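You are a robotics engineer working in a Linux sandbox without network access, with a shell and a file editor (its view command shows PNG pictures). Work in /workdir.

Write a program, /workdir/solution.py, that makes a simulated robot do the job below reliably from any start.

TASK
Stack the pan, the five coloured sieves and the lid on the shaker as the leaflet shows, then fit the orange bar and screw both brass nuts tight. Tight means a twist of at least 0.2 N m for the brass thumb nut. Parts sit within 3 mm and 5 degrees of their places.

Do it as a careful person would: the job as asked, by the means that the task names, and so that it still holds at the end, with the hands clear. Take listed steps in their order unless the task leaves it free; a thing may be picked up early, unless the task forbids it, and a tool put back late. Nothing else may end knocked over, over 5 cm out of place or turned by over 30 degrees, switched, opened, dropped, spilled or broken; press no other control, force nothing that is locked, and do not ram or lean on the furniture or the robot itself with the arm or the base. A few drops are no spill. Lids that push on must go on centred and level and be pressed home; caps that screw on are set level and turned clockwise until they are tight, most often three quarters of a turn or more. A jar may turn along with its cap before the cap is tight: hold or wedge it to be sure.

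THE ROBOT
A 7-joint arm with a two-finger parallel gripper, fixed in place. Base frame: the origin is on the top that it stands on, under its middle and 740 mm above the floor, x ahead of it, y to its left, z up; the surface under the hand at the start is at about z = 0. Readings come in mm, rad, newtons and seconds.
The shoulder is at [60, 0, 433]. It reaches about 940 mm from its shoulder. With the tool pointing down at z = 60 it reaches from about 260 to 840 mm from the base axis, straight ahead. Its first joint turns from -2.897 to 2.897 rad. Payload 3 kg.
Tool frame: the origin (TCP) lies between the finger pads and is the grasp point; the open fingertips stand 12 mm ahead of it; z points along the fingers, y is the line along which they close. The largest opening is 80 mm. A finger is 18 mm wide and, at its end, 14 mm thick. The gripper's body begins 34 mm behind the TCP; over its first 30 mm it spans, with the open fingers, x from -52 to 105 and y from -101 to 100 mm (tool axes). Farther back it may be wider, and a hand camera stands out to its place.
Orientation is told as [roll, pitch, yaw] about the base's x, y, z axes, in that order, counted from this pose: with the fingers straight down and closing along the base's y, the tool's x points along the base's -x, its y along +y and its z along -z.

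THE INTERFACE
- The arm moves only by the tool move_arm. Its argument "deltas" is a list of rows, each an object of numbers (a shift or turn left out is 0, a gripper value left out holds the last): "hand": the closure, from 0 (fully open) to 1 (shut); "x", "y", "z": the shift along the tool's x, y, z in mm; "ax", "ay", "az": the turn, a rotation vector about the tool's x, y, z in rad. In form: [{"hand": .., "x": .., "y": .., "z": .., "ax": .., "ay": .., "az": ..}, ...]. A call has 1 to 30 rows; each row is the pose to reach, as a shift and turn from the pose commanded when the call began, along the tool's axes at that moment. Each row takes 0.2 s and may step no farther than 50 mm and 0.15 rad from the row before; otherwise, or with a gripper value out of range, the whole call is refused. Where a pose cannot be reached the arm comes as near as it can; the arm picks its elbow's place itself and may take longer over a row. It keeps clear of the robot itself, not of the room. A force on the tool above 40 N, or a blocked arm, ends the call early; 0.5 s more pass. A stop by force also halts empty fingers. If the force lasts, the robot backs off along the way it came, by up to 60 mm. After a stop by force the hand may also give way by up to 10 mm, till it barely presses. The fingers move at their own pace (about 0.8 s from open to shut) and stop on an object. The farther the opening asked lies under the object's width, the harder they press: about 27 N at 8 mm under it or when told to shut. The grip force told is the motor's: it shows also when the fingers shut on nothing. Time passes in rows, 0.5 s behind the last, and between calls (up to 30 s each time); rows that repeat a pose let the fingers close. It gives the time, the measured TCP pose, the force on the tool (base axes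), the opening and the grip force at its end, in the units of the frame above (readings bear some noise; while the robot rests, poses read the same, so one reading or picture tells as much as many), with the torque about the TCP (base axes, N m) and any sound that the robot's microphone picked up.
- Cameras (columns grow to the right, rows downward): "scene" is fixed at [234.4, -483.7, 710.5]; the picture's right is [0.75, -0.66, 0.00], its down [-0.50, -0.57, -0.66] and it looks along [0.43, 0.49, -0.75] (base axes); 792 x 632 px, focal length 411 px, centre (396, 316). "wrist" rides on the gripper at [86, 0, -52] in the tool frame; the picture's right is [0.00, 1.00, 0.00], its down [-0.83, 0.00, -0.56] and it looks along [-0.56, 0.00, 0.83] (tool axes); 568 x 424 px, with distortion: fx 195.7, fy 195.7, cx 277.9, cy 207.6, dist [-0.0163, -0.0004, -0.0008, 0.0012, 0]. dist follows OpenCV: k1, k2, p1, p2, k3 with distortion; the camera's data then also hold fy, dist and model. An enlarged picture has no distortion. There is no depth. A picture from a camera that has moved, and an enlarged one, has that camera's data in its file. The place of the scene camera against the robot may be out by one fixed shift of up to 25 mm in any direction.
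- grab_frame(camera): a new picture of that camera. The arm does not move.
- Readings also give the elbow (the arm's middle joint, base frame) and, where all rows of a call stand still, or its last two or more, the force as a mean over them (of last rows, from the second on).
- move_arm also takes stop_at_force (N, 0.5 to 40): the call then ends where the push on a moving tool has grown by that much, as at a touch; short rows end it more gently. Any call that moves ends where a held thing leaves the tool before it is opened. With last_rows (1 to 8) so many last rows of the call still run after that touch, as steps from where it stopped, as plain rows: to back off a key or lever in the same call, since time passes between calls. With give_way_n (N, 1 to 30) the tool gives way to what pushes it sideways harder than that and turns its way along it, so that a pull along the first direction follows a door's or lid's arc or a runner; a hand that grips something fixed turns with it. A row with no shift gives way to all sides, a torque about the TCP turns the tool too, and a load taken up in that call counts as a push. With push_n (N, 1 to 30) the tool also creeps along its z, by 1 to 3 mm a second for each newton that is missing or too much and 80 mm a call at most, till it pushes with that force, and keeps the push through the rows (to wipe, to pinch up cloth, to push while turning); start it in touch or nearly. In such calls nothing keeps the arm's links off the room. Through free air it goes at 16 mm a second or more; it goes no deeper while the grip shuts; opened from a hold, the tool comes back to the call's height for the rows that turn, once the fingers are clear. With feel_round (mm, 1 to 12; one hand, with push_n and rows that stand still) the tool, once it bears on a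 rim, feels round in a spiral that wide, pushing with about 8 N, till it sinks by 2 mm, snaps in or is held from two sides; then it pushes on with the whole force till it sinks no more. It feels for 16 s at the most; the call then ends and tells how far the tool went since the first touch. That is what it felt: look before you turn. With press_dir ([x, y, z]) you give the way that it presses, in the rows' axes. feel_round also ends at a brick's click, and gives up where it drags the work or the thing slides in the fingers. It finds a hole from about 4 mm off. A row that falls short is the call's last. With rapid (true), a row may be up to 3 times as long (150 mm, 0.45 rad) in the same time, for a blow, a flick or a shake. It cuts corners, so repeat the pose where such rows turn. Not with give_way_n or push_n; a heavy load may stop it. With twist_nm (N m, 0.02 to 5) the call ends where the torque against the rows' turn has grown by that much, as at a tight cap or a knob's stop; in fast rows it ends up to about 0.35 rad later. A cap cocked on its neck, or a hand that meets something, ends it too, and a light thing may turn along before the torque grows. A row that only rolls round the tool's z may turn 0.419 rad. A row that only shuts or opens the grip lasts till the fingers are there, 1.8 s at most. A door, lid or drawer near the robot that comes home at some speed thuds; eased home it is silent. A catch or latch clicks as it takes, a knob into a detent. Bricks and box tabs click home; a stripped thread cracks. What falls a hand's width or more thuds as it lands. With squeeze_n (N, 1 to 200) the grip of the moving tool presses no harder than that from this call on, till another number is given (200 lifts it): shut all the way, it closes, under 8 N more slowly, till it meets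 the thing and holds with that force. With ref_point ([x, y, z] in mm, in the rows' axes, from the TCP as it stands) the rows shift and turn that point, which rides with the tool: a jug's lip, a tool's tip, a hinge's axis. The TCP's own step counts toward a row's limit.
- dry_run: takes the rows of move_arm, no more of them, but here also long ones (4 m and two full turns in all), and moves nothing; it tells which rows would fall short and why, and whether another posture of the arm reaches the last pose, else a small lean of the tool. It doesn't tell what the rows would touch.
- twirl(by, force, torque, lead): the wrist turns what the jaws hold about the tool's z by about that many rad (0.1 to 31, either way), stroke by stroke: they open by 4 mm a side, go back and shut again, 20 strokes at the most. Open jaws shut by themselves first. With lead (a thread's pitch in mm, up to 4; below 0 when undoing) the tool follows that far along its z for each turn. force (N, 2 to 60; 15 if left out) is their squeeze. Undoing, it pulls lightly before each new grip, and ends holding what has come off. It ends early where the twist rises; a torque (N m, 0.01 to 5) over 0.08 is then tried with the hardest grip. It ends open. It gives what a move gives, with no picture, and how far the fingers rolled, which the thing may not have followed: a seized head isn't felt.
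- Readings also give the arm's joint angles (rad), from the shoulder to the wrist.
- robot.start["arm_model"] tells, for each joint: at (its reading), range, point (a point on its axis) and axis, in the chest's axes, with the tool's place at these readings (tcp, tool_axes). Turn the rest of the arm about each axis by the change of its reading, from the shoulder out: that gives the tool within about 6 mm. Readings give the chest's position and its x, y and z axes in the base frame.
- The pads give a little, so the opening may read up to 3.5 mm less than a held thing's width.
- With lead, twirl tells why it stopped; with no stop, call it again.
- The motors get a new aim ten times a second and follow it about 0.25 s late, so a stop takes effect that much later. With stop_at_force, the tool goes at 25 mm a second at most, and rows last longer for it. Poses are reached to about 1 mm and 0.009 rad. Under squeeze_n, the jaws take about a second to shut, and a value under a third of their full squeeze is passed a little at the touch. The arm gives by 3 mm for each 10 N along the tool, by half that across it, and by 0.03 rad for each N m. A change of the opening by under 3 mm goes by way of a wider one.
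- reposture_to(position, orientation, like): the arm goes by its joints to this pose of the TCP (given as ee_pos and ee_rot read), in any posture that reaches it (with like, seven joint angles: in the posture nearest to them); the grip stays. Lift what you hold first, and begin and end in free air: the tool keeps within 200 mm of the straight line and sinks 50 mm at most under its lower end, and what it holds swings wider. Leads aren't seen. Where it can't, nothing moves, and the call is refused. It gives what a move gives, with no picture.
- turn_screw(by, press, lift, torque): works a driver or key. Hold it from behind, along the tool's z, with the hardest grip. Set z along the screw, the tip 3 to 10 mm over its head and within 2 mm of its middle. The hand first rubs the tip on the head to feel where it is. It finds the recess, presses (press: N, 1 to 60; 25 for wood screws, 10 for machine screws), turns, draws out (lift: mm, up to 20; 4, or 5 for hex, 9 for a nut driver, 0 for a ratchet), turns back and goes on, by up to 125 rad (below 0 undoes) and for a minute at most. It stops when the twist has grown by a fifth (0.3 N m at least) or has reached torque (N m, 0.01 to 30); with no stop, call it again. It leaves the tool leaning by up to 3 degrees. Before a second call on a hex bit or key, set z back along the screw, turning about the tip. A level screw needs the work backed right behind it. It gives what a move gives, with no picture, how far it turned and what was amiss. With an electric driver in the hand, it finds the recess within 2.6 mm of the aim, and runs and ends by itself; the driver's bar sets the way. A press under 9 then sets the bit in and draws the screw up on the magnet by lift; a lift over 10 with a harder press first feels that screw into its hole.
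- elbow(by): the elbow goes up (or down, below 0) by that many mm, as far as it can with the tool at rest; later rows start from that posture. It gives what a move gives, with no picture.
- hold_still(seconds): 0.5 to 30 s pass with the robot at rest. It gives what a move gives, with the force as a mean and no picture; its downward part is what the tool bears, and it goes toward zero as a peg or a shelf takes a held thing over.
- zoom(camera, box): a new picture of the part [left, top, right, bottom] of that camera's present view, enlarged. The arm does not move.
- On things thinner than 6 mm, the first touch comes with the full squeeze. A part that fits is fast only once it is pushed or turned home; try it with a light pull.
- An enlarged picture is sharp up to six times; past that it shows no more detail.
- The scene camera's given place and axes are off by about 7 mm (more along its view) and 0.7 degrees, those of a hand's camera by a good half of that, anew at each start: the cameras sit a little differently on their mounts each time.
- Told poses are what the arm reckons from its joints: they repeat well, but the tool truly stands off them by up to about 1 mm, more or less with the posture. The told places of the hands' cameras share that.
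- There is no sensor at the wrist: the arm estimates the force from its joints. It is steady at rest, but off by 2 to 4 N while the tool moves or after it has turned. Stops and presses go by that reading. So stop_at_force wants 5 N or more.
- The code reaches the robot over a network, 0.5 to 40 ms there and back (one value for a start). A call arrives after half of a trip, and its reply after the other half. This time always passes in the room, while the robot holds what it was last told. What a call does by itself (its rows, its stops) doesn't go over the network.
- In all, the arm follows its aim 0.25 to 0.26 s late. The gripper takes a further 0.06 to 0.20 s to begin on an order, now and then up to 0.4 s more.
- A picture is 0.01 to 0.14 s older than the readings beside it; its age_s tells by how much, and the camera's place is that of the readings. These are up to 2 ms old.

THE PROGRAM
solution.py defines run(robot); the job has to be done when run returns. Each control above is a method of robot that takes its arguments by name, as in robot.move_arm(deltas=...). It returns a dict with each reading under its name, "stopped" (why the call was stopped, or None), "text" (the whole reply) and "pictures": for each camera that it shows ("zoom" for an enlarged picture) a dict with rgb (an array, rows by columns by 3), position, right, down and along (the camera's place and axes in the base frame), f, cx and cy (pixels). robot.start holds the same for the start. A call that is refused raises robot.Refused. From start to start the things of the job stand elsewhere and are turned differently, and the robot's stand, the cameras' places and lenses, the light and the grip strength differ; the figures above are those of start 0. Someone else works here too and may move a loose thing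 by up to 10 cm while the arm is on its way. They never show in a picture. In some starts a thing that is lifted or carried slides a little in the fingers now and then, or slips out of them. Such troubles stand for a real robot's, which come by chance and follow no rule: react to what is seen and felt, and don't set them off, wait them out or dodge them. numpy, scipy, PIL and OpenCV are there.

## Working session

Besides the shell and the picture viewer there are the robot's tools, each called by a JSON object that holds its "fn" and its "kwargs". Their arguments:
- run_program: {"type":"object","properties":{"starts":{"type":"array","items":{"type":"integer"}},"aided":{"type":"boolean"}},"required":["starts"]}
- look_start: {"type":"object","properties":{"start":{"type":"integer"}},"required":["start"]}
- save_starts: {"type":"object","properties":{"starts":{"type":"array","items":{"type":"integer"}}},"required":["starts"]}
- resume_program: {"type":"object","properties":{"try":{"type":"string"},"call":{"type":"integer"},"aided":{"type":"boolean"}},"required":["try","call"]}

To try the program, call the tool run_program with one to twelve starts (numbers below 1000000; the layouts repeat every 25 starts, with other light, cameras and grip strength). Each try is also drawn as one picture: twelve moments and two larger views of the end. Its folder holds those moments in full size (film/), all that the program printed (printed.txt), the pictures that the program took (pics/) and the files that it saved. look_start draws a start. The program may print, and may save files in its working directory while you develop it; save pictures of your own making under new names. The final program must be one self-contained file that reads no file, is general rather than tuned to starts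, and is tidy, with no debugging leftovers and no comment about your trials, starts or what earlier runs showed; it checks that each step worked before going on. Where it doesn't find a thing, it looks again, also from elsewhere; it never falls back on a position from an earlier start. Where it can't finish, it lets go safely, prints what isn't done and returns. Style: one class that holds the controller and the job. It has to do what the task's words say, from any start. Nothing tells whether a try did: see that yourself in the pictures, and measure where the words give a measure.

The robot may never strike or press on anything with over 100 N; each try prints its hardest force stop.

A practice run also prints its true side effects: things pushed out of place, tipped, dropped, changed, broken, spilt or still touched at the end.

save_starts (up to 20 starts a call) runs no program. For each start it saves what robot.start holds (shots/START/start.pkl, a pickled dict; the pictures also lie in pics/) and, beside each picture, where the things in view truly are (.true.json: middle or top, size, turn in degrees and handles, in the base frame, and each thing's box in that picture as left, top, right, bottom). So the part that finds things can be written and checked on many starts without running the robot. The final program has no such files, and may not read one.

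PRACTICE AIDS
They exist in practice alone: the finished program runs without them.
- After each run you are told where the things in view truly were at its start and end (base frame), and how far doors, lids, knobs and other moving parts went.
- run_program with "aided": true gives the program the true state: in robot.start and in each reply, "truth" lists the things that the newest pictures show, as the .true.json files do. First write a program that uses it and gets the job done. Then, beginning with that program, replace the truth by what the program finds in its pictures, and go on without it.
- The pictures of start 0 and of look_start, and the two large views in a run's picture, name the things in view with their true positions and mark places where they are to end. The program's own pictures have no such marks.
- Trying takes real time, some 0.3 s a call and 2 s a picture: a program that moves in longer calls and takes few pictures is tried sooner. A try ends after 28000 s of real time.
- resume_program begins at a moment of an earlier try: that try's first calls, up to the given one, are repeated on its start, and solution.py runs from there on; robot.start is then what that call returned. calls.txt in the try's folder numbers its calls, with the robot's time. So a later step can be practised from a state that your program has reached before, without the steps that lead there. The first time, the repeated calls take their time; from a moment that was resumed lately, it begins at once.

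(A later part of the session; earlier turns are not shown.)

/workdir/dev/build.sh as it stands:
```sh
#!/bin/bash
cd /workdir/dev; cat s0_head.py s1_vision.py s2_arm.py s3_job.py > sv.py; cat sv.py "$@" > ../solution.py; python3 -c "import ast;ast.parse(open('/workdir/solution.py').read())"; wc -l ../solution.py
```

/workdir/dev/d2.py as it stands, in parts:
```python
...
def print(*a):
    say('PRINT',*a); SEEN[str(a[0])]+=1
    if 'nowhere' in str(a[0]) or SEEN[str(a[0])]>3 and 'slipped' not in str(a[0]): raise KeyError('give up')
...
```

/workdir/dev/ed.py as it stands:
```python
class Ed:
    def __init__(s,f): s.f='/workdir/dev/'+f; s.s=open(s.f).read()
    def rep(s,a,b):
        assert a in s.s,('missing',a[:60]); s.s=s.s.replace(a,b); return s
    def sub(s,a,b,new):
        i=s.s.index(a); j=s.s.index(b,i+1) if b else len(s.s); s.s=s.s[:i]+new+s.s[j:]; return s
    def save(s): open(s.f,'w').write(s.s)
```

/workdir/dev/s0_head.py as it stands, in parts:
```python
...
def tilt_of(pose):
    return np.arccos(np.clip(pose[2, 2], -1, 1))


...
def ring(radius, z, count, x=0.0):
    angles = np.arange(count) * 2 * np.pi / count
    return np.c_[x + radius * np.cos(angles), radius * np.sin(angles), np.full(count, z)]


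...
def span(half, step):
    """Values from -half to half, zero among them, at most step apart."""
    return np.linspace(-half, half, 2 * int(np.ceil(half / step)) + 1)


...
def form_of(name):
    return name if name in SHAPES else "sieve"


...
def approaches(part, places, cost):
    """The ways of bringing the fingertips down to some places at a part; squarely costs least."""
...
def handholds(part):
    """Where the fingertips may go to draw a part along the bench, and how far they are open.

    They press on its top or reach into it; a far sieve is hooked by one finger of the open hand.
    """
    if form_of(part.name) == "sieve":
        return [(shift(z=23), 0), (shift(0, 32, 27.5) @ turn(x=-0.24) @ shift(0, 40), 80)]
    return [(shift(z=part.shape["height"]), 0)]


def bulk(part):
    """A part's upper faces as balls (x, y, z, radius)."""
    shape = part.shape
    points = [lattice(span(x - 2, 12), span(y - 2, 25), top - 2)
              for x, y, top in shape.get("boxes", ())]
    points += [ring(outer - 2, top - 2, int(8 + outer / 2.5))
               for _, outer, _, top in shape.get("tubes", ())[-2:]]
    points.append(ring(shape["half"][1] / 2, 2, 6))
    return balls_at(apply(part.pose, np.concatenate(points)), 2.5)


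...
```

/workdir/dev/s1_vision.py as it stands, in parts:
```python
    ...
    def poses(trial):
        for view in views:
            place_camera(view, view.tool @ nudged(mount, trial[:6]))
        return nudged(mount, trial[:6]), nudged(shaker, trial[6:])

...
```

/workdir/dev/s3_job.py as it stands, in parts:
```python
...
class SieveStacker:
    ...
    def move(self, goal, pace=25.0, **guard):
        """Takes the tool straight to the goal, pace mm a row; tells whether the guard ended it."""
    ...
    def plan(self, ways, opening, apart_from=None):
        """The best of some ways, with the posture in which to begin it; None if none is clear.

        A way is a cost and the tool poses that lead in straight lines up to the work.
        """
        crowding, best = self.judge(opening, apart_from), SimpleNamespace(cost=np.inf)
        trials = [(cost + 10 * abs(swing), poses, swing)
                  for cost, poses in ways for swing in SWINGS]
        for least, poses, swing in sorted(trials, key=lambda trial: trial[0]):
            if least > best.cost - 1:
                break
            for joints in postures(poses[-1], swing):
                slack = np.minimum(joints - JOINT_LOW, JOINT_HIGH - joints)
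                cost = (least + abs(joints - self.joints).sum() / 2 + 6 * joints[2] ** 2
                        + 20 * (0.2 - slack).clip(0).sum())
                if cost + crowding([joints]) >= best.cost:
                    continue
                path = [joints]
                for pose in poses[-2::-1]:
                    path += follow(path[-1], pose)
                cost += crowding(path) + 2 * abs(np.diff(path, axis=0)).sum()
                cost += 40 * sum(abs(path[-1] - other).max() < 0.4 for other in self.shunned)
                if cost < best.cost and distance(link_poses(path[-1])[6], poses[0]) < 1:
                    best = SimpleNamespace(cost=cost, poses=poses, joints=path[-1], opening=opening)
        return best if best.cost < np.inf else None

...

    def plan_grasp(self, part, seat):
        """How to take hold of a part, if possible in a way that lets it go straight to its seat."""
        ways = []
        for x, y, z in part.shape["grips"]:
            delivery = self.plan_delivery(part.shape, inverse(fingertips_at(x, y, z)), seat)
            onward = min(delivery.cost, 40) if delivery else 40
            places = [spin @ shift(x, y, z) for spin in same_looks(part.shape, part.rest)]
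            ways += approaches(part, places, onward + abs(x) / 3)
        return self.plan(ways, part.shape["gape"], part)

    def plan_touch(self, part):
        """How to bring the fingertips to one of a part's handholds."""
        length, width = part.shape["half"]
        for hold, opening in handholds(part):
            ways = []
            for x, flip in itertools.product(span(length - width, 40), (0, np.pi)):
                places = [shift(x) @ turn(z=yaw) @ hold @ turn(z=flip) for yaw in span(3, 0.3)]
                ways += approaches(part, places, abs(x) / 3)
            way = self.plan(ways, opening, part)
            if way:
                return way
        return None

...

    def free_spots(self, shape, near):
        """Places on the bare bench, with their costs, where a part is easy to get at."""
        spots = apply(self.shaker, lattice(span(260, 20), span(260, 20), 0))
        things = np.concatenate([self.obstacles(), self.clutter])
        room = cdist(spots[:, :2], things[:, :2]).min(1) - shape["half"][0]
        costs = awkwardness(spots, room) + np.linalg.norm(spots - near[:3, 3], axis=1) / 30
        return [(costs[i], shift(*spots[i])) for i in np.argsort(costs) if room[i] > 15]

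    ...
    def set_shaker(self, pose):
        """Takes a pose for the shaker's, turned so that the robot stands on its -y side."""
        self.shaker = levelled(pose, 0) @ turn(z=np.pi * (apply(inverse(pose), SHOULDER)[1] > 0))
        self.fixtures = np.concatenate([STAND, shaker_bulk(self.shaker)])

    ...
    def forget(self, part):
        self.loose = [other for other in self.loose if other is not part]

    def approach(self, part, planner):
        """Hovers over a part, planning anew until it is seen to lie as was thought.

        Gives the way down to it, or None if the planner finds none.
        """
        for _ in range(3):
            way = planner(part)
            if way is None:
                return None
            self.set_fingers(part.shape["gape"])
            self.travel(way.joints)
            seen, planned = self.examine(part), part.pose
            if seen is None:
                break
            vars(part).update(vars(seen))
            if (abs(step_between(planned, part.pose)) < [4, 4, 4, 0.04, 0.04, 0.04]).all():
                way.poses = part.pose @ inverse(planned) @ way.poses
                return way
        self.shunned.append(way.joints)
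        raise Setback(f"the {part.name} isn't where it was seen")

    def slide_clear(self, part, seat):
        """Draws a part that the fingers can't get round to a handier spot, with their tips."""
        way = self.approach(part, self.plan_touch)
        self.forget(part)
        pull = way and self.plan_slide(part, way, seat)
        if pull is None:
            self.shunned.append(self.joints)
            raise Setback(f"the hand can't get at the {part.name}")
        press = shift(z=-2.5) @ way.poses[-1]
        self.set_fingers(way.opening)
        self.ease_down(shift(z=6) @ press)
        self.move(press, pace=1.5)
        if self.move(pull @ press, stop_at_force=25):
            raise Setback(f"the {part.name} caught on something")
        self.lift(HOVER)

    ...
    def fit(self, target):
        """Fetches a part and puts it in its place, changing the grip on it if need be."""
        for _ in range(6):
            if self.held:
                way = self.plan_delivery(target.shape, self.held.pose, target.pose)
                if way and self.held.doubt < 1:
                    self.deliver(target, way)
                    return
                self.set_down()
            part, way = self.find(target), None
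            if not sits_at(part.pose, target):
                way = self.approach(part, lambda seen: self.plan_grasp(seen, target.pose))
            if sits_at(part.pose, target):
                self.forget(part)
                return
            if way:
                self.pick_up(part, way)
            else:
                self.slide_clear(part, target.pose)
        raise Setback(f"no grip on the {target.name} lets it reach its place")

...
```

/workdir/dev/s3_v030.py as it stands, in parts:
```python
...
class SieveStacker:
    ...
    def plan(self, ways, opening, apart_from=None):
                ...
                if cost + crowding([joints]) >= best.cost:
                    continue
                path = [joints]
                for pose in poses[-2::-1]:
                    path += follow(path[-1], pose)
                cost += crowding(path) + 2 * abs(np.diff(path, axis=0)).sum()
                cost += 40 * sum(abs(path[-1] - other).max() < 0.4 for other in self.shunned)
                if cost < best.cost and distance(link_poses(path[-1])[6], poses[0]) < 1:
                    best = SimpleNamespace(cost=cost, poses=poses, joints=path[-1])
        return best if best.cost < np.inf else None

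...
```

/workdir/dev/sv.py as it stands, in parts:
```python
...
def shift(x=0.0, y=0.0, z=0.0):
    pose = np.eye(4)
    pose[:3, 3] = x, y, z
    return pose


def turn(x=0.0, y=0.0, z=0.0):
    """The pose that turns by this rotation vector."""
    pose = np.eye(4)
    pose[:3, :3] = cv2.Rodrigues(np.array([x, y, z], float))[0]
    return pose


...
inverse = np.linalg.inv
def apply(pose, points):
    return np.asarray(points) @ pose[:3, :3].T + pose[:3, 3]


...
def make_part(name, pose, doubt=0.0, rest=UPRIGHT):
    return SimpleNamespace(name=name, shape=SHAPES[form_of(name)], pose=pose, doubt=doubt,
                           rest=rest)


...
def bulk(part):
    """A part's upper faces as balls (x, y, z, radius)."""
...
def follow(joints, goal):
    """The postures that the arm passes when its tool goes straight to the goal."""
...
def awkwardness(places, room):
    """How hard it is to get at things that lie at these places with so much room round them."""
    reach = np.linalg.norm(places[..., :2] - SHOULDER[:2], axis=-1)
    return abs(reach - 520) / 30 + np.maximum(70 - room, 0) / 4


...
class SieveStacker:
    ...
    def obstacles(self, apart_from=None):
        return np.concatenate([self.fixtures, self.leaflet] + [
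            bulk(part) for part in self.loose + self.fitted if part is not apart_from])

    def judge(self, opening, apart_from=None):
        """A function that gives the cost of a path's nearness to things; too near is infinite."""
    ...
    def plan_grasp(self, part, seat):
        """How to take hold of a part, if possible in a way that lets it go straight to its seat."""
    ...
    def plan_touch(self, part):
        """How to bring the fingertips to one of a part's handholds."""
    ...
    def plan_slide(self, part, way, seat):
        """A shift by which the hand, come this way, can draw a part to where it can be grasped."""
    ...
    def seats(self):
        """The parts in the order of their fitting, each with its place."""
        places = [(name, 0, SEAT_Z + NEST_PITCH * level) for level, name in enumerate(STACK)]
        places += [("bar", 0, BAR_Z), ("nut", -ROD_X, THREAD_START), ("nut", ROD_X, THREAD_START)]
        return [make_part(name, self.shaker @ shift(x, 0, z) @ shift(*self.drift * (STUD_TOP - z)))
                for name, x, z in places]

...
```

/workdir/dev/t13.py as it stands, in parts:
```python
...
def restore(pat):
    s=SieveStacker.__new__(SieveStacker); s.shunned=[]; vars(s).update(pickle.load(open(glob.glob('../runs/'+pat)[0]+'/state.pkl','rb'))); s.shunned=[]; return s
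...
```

```bash
cd /workdir/dev && sed -n 1,14p t13.py && cat > t45.py <<'EOF'
from t13 import *
def attempt(s,p,j0):
    seat=s.seats()[len(s.fitted)].pose; out=''; s.shunned=[]
    for i in range(4):
        s.joints=j0.copy(); s.loose=[p]
        w=s.plan_grasp(p,seat)
        if w: return out+'G%.0f'%w.cost
        w=s.plan_touch(p); s.loose=[]
        if not w: return out+'NOTOUCH'
        s.joints=w.joints; r=s.plan_slide(p,w,seat)
        if r is None: out+='x '; s.shunned.append(s.joints)
        else: p=make_part(p.name,r@p.pose); out+='S(%.0f,%.0f) '%tuple((r[:3,3]@s.shaker[:3,:3])[:2])
    return out+'FAIL'
if __name__=='__main__':
  for pat in sys.argv[1:]:
    s=restore(pat); s.fitted=s.seats()[:7]; s.held=None; j0=s.joints.copy()
    L=apply(inverse(s.shaker),s.leaflet[s.leaflet[:,2]<1,:3]); print(pat,'leaflet foot',L[0,:2].round(),L[-1,:2].round())
    rng=np.random.default_rng(1); n=0
    while n<14:
        x,y,a=rng.uniform([-110,65,-.45],[110,190,.45]); p=make_part('bar',s.shaker@shift(x,y)@turn(z=a))
        s.loose=[]; O=s.obstacles()
        if (cdist(bulk(p)[:,:3],O[:,:3])-O[:,3]).min()<12: continue
        n+=1; t=time.time(); print(' %4.0f %4.0f %3.0f'%(x,y,np.degrees(a)),attempt(s,p,j0),'%.0fs'%(time.time()-t),flush=True)
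EOF
(timeout 500 python3 t45.py 053_start362 > o0.txt 2>&1 & timeout 500 python3 t45.py 053_start370 > o1.txt 2>&1; wait); cat o0.txt o1.txt
```

```text
# offline planning check on a saved state
from sv import *
from util import *
import time
def restore(pat):
    s=SieveStacker.__new__(SieveStacker); s.shunned=[]; vars(s).update(pickle.load(open(glob.glob('../runs/'+pat)[0]+'/state.pkl','rb'))); s.shunned=[]; return s
if __name__=='__main__':
  for pat,xy in (('024_start8',(218,-33)),('024_start17',(244,-29)),('024_start19',(248,-24)),('024_start8',(224,-12)),('024_start8',(205,0))):
    s=restore(pat); p=make_part('blue',shift(*xy)); s.loose=[p]; t=time.time()
    w=s.plan_grasp(p,s.seats()[1].pose)
    print(pat,'%.1f'%(time.time()-t),w and (round(w.cost,1),w.poses[-1][:3,3],w.poses[-1][:3,2],w.joints))
    try: print(len(s.route(w.joints)))
    except Exception as e: print(e)
Traceback (most recent call last):
  File "/workdir/dev/t45.py", line 16, in <module>
    s=restore(pat); s.fitted=s.seats()[:7]; s.held=None; j0=s.joints.copy()
  File "/workdir/dev/t13.py", line 6, in restore
    s=SieveStacker.__new__(SieveStacker); s.shunned=[]; vars(s).update(pickle.load(open(glob.glob('../runs/'+pat)[0]+'/state.pkl','rb'))); s.shunned=[]; return s
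                                                                       ~~~~~~~~~~~^^^^^^^^^^^^^^^^^^^^^^^^^^^^^^^^^^^^^^^^^^^^^^^^^^^^^^
AttributeError: Can't get attribute 'Refused' on <module '__main__' from '/workdir/dev/t45.py'>
Traceback (most recent call last):
  File "/workdir/dev/t45.py", line 16, in <module>
    s=restore(pat); s.fitted=s.seats()[:7]; s.held=None; j0=s.joints.copy()
  File "/workdir/dev/t13.py", line 6, in restore
    s=SieveStacker.__new__(SieveStacker); s.shunned=[]; vars(s).update(pickle.load(open(glob.glob('../runs/'+pat)[0]+'/state.pkl','rb'))); s.shunned=[]; return s
                                                                       ~~~~~~~~~~~^^^^^^^^^^^^^^^^^^^^^^^^^^^^^^^^^^^^^^^^^^^^^^^^^^^^^^
AttributeError: Can't get attribute 'Refused' on <module '__main__' from '/workdir/dev/t45.py'>
```

```bash
cd /workdir/dev && sed -i 's/^import time$/import time, __main__\n__main__.Refused=Exception/' t13.py && (timeout 560 python3 t45.py 053_start362 > o0.txt 2>&1 & timeout 560 python3 t45.py 053_start370 > o1.txt 2>&1; wait); cat o0.txt o1.txt
```

```text
053_start362 leaflet foot [-150.  200.] [270. 200.]
   99  104  -4 G34 0s
   72  116   3 G57 1s
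 -104  159   2 S(-0,-45) G33 6s
  -10   82  -5 x x S(72,19) G77 25s
  -65   98  13 S(-43,-12) G17 4s
  -48  126  25 S(-14,4) G60 3s
  102  156   2 x x x S(53,-53) FAIL 45s
   61  142  22 x S(4,-14) G77 7s
 -101  131  -2 S(-23,-39) G7 3s
  -96  145  18 S(-19,-72) G17 3s
    2  129  13 x x S(-91,-52) G63 22s
   63   89  16 G43 0s
  -63  145  16 S(4,-14) G97 3s
  102   84  -1 G40 0s
053_start370 leaflet foot [-324.  249.] [ 92. 199.]
   99  104  -4 G26 0s
   72  116   3 G31 0s
 -104  159   2 S(-39,-22) G17 2s
  -37  164 -10 S(-32,-32) G20 2s
  -10   82  -5 S(-53,53) G44 6s
  -65   98  13 S(-72,19) G8 1s
  -48  126  25 S(-15,0) G32 3s
  102  156   2 G34 0s
   61  142  22 G46 0s
 -101  131  -2 G16 0s
  -96  145  18 G23 0s
    2  129  13 S(-43,12) G30 5s
  -77  167   9 S(-12,-43) G11 1s
   63   89  16 G40 0s
```

```bash
cd /workdir/dev && cat > t46.py <<'EOF'
from t13 import *
s=restore('053_start362'); s.fitted=s.seats()[:7]; s.held=None; j0=s.joints.copy(); seat=s.seats()[7].pose
for x,y,a in eval(sys.argv[1]):
    p=make_part('bar',s.shaker@shift(x,y)@turn(z=np.radians(a))); s.loose=[p]; s.joints=j0
    way=s.plan_touch(p); s.loose=[]; s.joints=way.joints; L=inverse(s.shaker)@way.poses[-1]
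    print((x,y,a),'touch',L[:3,3].round(),L[:3,2].round(2),'cost %.0f'%way.cost)
    crowding=s.judge(0); down=follow(s.joints,way.poses[-1])[-1]; print(' down %.1f'%crowding([down]))
    own,things=bulk(p)[:,:2],np.concatenate([s.obstacles(),s.clutter])
    for ang in (0,-15,-30,180,195,210):
        d=s.shaker[:3,:3]@[np.cos(np.radians(ang)),np.sin(np.radians(ang)),0]; o=[]
        for r in (15,45,75,105,135,165):
            pull=d*r; room=(cdist(own+pull[:2],things[:,:2])-things[:,3]).min()
            c=crowding(follow(down,shift(*pull)@way.poses[-1])); g=s.plan_grasp(make_part('bar',shift(*pull)@p.pose),seat)
            o.append('r%3.0f c%3.0f %s'%(room,c,'G%-3.0f'%g.cost if g else '--  '))
        print('  %4d'%ang,' | '.join(o))
EOF
(python3 t46.py "[(2,129,13),(18,136,-16)]" > o0.txt 2>&1 & python3 t46.py "[(102,156,2),(-10,82,-5)]" > o1.txt 2>&1; wait); cat o0.txt o1.txt
```

```text
(2, 129, 13) touch [  2. 129.  24.] [-0.  0. -1.] cost 8
 down 0.5
     0 r 13 c  5 --   | r 36 cinf --   | r 36 cinf --   | r 36 cinf --   | r 36 cinf --   | r 35 cinf --  
   -15 r 14 c 10 --   | r 33 cinf --   | r 27 cinf G52  | r 19 cinf G36  | r 12 cinf G26  | r  4 cinf G26 
   -30 r 15 c 15 --   | r 21 cinf G63  | r  9 cinf G43  | r -6 cinf G44  | r -6 cinf G38  | r -6 cinf G36 
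   180 r -2 c  4 --   | r -0 cinf --   | r -3 cinf G66  | r -2 cinf --   | r -1 cinf G25  | r -3 cinf G18 
   195 r  2 c  6 --   | r  2 cinf --   | r  3 cinf --   | r  5 cinf G27  | r  5 cinf G16  | r  6 cinf G7  
   210 r  5 c  8 --   | r 14 cinf --   | r 21 cinf --   | r 11 cinf G72  | r  3 cinf G16  | r -5 cinf G9  
(18, 136, -16) touch [ 18. 136.  24.] [-0.  0. -1.] cost 8
 down 0.6
     0 r 24 c  5 --   | r 25 cinf --   | r 25 cinf --   | r 24 cinf --   | r 26 cinf --   | r 24 cinf --  
   -15 r 28 c  9 --   | r 36 cinf G56  | r 44 cinf G47  | r 51 cinf G35  | r 53 cinf G25  | r 53 cinf G17 
   -30 r 27 c 13 --   | r 40 cinf --   | r 32 cinf G78  | r 25 cinf G49  | r 18 cinf G40  | r 11 cinf G36 
   180 r -0 c  0 --   | r  1 c 16 --   | r -2 cinf --   | r -4 cinf --   | r -1 cinf --   | r  1 cinf --  
   195 r -1 c  0 --   | r -0 cinf --   | r -3 cinf G34  | r -1 cinf G48  | r 14 cinf G27  | r -2 cinf G8  
   210 r  2 c  1 --   | r -3 cinf G51  | r -1 cinf G41  | r -3 cinf G52  | r -7 cinf G22  | r -7 cinf G13 
(102, 156, 2) touch [102. 156.  24.] [ 0.  0. -1.] cost 5
 down 0.9
     0 r 25 c  4 --   | r 26 c  6 --   | r 25 c  6 --   | r 26 c  6 --   | r 27 c  6 --   | r 28 cinf --  
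   -15 r 29 c  6 --   | r 37 cinf --   | r 45 cinf --   | r 53 cinf --   | r 62 c 16 --   | r 38 c 15 G24 
   -30 r 33 c  8 --   | r 47 cinf --   | r 52 cinf --   | r 41 cinf G17  | r 46 cinf G7   | r 33 cinf G7  
   180 r 25 c  6 --   | r 25 cinf --   | r 22 cinf --   | r  1 cinf --   | r -1 cinf --   | r -1 cinf --  
   195 r 29 c  8 --   | r 37 cinf --   | r 25 cinf --   | r -5 cinf --   | r  2 cinf --   | r -2 cinf G61 
   210 r 33 c 10 --   | r 48 cinf --   | r 32 cinf --   | r 12 cinf --   | r 16 cinf --   | r  2 cinf --  
(-10, 82, -5) touch [-88.  89.  24.] [ 0. -0. -1.] cost 37
 down 5.1
     0 r 12 c 24 --   | r 14 cinf --   | r 17 cinf --   | r 20 cinf G48  | r 22 cinf G36  | r 25 cinf G26 
   -15 r  8 cinf --   | r  3 cinf --   | r -1 cinf --   | r -6 cinf G59  | r -5 cinf G47  | r -5 cinf G36 
   -30 r  4 cinf --   | r -5 cinf --   | r -7 cinf --   | r -7 cinf --   | r -6 cinf G65  | r -8 cinf G49 
   180 r 12 c  0 --   | r 11 c  0 --   | r 10 c  5 G20  | r  6 cinf G12  | r  3 cinf G6   | r 11 cinf G7  
   195 r  8 c  2 --   | r  1 c  1 --   | r -7 c  1 G32  | r -5 c  3 G15  | r -6 cinf G6   | r -3 cinf G6  
   210 r  4 c  3 --   | r -7 c  2 --   | r -7 c  2 --   | r -7 c  2 G29  | r -6 cinf G15  | r -6 cinf G6  
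```

```bash
cd /workdir/dev && sed -i 's/for i in range(4):/for i in range(13):/; s/default_rng(1)/default_rng(int(sys.argv[1]))/; s/for pat in sys.argv\[1:\]/for pat in sys.argv[2:]/; s/\[-110,65,-.45\],\[110,190,.45\]/[-40,65,-.45],[120,190,.45]/' t45.py && (timeout 570 python3 t45.py 2 053_start362 > o0.txt 2>&1 & timeout 570 python3 t45.py 3 053_start362 > o1.txt 2>&1; wait); cat o0.txt o1.txt
```

```text
053_start362 leaflet foot [-150.  200.] [270. 200.]
    2  102  16 S(-14,-4) G89 14s
  -25  140  12 x x x x x x x x x x x x x FAIL 128s
   65  135 -18 S(39,-23) G40 3s
   29  149  -4 x S(65,-38) G40 17s
   23   88  -8 S(43,12) G82 7s
   71   78 -20 S(72,19) G27 5s
   96  146  -5 x x S(101,-27) G31 25s
   43  139  19 x S(43,-12) G93 12s
   93  127  10 G84 1s
   14  130 -15 x x x x x S(72,-19) G57 28s
   83  116 -16 G54 1s
  -13   88   5 x S(39,22) G66 20s
  -24  121  -1 x x S(-65,-37) G19 16s
   59  128  23 G57 0s
053_start362 leaflet foot [-150.  200.] [270. 200.]
  -26   95  16 x S(-72,-19) G28 26s
   53   77  -3 x S(32,32) G45 22s
  -22  114   1 S(-15,0) G50 4s
   29  138  12 x x S(72,-19) G61 23s
  113  101   8 G33 0s
   71  102 -26 S(45,-0) G48 3s
  116  102 -10 G34 0s
  103  138  -1 S(39,-23) G33 7s
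  109   91   7 G35 0s
    8  158  11 x x x x x x x x S(91,-53) G41 85s
   69  168  -4 S(91,-53) G27 3s
   96  114  -1 G44 0s
  -17  152 -11 x x x x x x S(130,-35) G37 57s
   99   99   3 G34 0s
```

```bash
cd /workdir/dev && cat > t47.py <<'EOF'
from t13 import *
s=restore(sys.argv[1]); img=np.full((700,1000,3),255,np.uint8)
for B,c in ((s.clutter,(0,0,255)),(s.leaflet,(0,160,0)),(s.fixtures,(90,90,90))):
    for x,y,z in apply(inverse(s.shaker),B[:,:3]): cv2.circle(img,(int(500+x),int(350-y)),3,c,-1)
cv2.imwrite('a.png',img)
EOF
python3 t47.py 053_start362
```

```text
(no output)
```

View /workdir/dev/a.png

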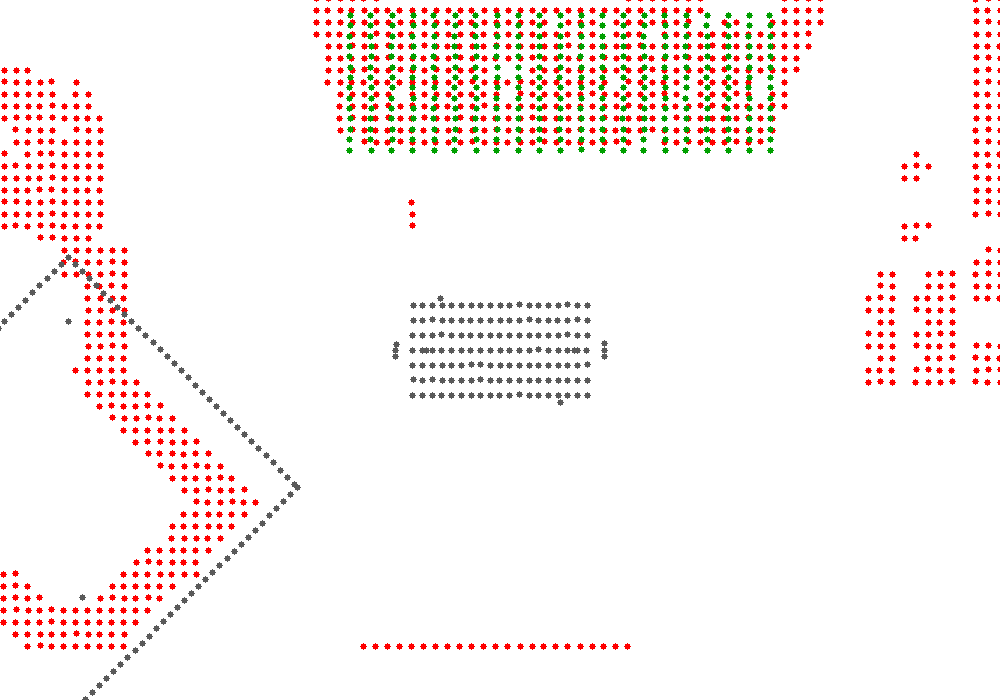

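```bash
cd /workdir/dev && cp s3_job.py s3_v053.py && cp s0_head.py s0_v053.py && cat > e54.py <<'EOF'
from ed import Ed
(Ed('s0_head.py').sub('''    if form_of(part.name) == "sieve":
        return [(shift(z=23), 0)''','''

def bulk(part)''','''    if form_of(part.name) == "sieve":
        hook = shift(0, 32, 27.5) @ turn(x=-0.24) @ shift(0, 40)
        return [([shift(z=23)], 0), ([hook, hook @ turn(z=np.pi)], 80)]
    return [([shift(z=part.shape["height"])], 0)]
''').save())
(Ed('s3_job.py').sub('''    def plan_touch(self, part):''','''    def free_spots(''','''    def plan_pull(self, part, pull):
        """How to bring the fingertips to one of a part's handholds and shift them from there."""
        length, width = part.shape["half"]
        for holds, opening in handholds(part):
            ways = []
            for x, hold in itertools.product(span(length - width, 40), holds):
                places = [shift(x) @ turn(z=yaw) @ hold for yaw in span(3, 0.3)]
                ways += [(cost, [hover, work, pull @ work])
                         for cost, (hover, work) in approaches(part, places, abs(x) / 3)]
            way = self.plan(ways, opening, part)
            if way:
                return way
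        return None

    def plan_slide(self, part, seat):
        """How to draw a part along the bench to where it can be grasped."""
        own, things = bulk(part)[:, :2], np.concatenate([self.obstacles(part), self.clutter])
        options = []
        for direction in ring(1, 0, 24):
            pulls = direction * np.arange(0, 170, 15)[:, None]
            room = np.array([(cdist(own + pull[:2], things[:, :2]) - things[:, 3]).min()
                             for pull in pulls])
            is_clear = np.minimum.accumulate(room) > min(room[0] - 1, 10)
            costs = awkwardness(part.pose[:3, 3] + pulls, room) + pulls @ direction / 60
            options += list(zip(costs[is_clear], pulls[is_clear]))[1::2]
        for _, pull in sorted(options, key=lambda option: option[0]):
            way = self.plan_grasp(part, seat, pull) and self.plan_pull(part, shift(*pull))
            if way:
                return way
        return None

''')
.rep('''    def plan_grasp(self, part, seat):
        """How to take hold of a part, if possible in a way that lets it go straight to its seat."""
        ways = []
''','''    def plan_grasp(self, part, seat, pull=(0, 0, 0)):
        """How to take hold of a part, if possible in a way that lets it go straight to its seat.

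        pull: how far the part is to be shifted first.
        """
        moved, ways = make_part(part.name, shift(*pull) @ part.pose, rest=part.rest), []
''').rep("ways += approaches(part, places, onward + abs(x) / 3)","ways += approaches(moved, places, onward + abs(x) / 3)")
.save())
EOF
python3 e54.py && ./build.sh d2.py && cat > t48.py <<'EOF'
from t13 import *
def attempt(s,p,j0):
    seat=s.seats()[len(s.fitted)].pose; out=''; s.shunned=[]
    for i in range(3):
        s.joints=j0.copy(); s.loose=[p]
        w=s.plan_grasp(p,seat)
        if w: return out+'G%.0f'%w.cost
        w=s.plan_slide(p,seat)
        if not w: return out+'FAIL'
        r=w.poses[2]@inverse(w.poses[1]); h=inverse(p.pose)@w.poses[1]
        p=make_part(p.name,r@p.pose); out+='S(%.0f,%.0f) c%.0f x%.0f lean %.2f '%(*(r[:3,3]@s.shaker[:3,:3])[:2],w.cost,h[0,3],np.pi-tilt_of(h))
    return out+'FAIL'
if __name__=='__main__':
  for pat in sys.argv[2:]:
    s=restore(pat); s.fitted=s.seats()[:7]; s.held=None; j0=s.joints.copy()
    s.clutter=s.clutter[(abs(apply(inverse(s.shaker),s.clutter[:,:3])[:,:2]-[0,100])>[200,80]).any(1)]
    rng=np.random.default_rng(int(sys.argv[1])); n=0
    while n<14:
        x,y,a=rng.uniform([-40,65,-.45],[120,190,.45]); p=make_part('bar',s.shaker@shift(x,y)@turn(z=a))
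        s.loose=[]; O=s.obstacles()
        if (cdist(bulk(p)[:,:3],O[:,:3])-O[:,3]).min()<12: continue
        n+=1; t=time.time(); print(' %4.0f %4.0f %3.0f'%(x,y,np.degrees(a)),attempt(s,p,j0),'%.0fs'%(time.time()-t),flush=True)
EOF
(timeout 570 python3 t48.py 2 053_start362 > o0.txt 2>&1 & timeout 570 python3 t48.py 3 053_start362 > o1.txt 2>&1; wait); cat o0.txt o1.txt
```

```text
1697 ../solution.py
    2  102  16 S(-165,0) c61 x-39 lean 0.30 G8 42s
  -25  140  12 S(-39,-22) c10 x0 lean 0.00 G33 2s
   65  135 -18 S(39,-23) c17 x0 lean 0.15 G40 2s
   29  149  -4 S(32,-32) c29 x39 lean 0.15 G56 5s
   23   88  -8 S(32,32) c48 x39 lean 0.30 G58 9s
   71   78 -20 S(72,19) c34 x0 lean 0.30 G27 6s
   96  146  -5 S(-32,-32) c29 x39 lean 0.15 G52 6s
   43  139  19 S(-159,-43) c44 x0 lean 0.30 G18 19s
   93  127  10 G84 0s
   14  130 -15 S(72,-19) c31 x-0 lean 0.30 G57 7s
   83  116 -16 G54 0s
  -13   88   5 S(-32,32) c46 x0 lean 0.45 G65 9s
  -24  121  -1 S(-13,-7) c13 x-0 lean 0.00 G45 11s
   59  128  23 G57 0s
  -26   95  16 S(-72,19) c43 x0 lean 0.45 G24 14s
   53   77  -3 S(-22,39) c52 x0 lean 0.30 G66 13s
  -22  114   1 S(-15,0) c14 x0 lean 0.00 G47 11s
   29  138  12 S(-130,-35) c37 x0 lean 0.30 G21 14s
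  113  101   8 G33 0s
   71  102 -26 S(45,-0) c26 x0 lean 0.30 G48 3s
  116  102 -10 G34 0s
  103  138  -1 S(-39,-22) c25 x0 lean 0.30 G54 5s
  109   91   7 G35 0s
    8  158  11 S(-65,-37) c21 x0 lean 0.00 G38 3s
   69  168  -4 S(53,-53) c30 x39 lean 0.00 G37 9s
   96  114  -1 G44 0s
  -17  152 -11 S(-23,-39) c21 x-39 lean 0.00 G57 4s
   99   99   3 G34 0s
```

```bash
cd /workdir/dev && cat > e55.py <<'EOF'
from ed import Ed
(Ed('s3_job.py')
.rep('''            way = self.plan(ways, opening, part)
            if way:
                return way
        return None

    def plan_slide''','''            way = self.plan(ways, opening, part)
            if way:
                way.opening, way.pull = opening, pull
                return way
        return None

    def plan_slide''')
.rep("joints=path[-1], opening=opening)","joints=path[-1])")
.rep('''    def approach(self, part, planner):''','''    def approach(self, part, seat, planner):''')
.rep('''        for _ in range(3):
            way = planner(part)
''','''        self.clutter = self.clutter[cdist(self.clutter[:, :2], bulk(part)[:, :2]).min(1) > 25]
        for _ in range(3):
            way = planner(part, seat)
''')
.rep('''        way = self.approach(part, self.plan_touch)
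        self.forget(part)
        pull = way and self.plan_slide(part, way, seat)
        if pull is None:
''','''        way = self.approach(part, seat, self.plan_slide)
        self.forget(part)
        if way is None:
''')
.rep("press = shift(z=-2.5) @ way.poses[-1]","press = shift(z=-2.5) @ way.poses[1]")
.rep("if self.move(pull @ press, stop_at_force=25):","if self.move(way.pull @ press, stop_at_force=25):")
.rep("way = self.approach(part, lambda seen: self.plan_grasp(seen, target.pose))","way = self.approach(part, target.pose, self.plan_grasp)")
.save())
EOF
python3 e55.py && ./build.sh d2.py && cat > t22.py <<'EOF'
from t13 import *
def check(s,p,keep=False):
    s.loose=[o for o in s.loose if keep and o.name!=p.name]+[p]; t=time.time(); seat=s.seats()[len(s.fitted)].pose
    w=s.plan_grasp(p,seat); print(p.name,p.pose[:2,3],'D %.0f'%np.hypot(*(p.pose[:2,3]-[60,0])),'grasp',w and round(w.cost),end=' ')
    if not w:
        w=s.plan_slide(p,seat); print('slide',w and (round(w.cost),w.opening,apply(inverse(p.pose),w.poses[1][:3,3]).round(),round(np.pi-tilt_of(w.poses[1]),2),(w.pull[:3,3]@s.shaker[:3,:3]).round()),end=' ')
    print('%.0fs'%(time.time()-t),flush=True)
if __name__=='__main__':
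  for pat,name,pose in (('028_start19','bar',shift(468,-287)@turn(z=np.radians(133))),('028_start2','nut',shift(569,-180)),('026_start12','bar',shift(48,528)@turn(z=np.radians(26)))):
    s=restore(pat); s.drift=np.zeros(2); s.set_shaker(s.shaker); check(s,make_part(name,pose))
  for xy in ((286,836),(240,858),(240,867),(240,875),(290,815)):
    s=restore('030_start12'); s.loose=[make_part(n,s.shaker@shift(x,y)) for n,x,y in (('lid',174,119),('green',181,-33))]
    check(s,make_part('pan',shift(*xy)),True)
  for xy in ((286,836),(240,858),(240,867),(290,852),(340,833),(340,843)):
    s=restore('030_start23'); s.loose=[make_part(n,s.shaker@shift(x,y)) for n,x,y in (('lid',174,119),('green',181,-33))]
    check(s,make_part('pan',shift(*xy)),True)
EOF
timeout 560 python3 t22.py
```

```text
1698 ../solution.py
bar [ 468. -287.] D 499 grasp None slide (32, 0, array([-39.,   0.,  24.]), np.float64(0.0), array([ 19., -72.,   0.])) 11s
nut [ 569. -180.] D 540 grasp 47 1s
bar [ 48. 528.] D 528 grasp None slide (23, 0, array([ 0.,  0., 25.]), np.float64(0.15), array([-165.,    0.,    0.])) 4s
pan [286. 836.] D 866 grasp None slide (34, 80, array([ 10., -73.,  31.]), np.float64(0.28), array([-38., -65.,   0.])) 7s
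pan [240. 858.] D 877 grasp None slide (29, 80, array([ 10., -73.,  30.]), np.float64(0.24), array([  -0., -105.,    0.])) 5s
pan [240. 867.] D 885 grasp None slide (43, 80, array([ 10., -73.,  31.]), np.float64(0.28), array([  -0., -105.,    0.])) 42s
pan [240. 875.] D 893 grasp None slide None 55s
pan [290. 815.] D 847 grasp 58 1s
pan [286. 836.] D 866 grasp None slide (25, 80, array([ 32., -67.,  31.]), np.float64(0.28), array([-23., -39.,   0.])) 3s
pan [240. 858.] D 877 grasp None slide (21, 80, array([ 10., -73.,  30.]), np.float64(0.24), array([ -0., -75.,   0.])) 2s
pan [240. 867.] D 885 grasp None slide (30, 80, array([ 10., -73.,  31.]), np.float64(0.28), array([-19., -72.,   0.])) 27s
pan [290. 852.] D 882 grasp None slide (37, 80, array([-10., -73.,  31.]), np.float64(0.28), array([-38., -65.,   0.])) 7s
pan [340. 833.] D 879 grasp None slide (52, 80, array([-10., -73.,  32.]), np.float64(0.38), array([-72., -19.,   0.])) 36s
pan [340. 843.] D 888 grasp None slide (44, 80, array([-10., -73.,  31.]), np.float64(0.28), array([-72., -19.,   0.])) 7s
```

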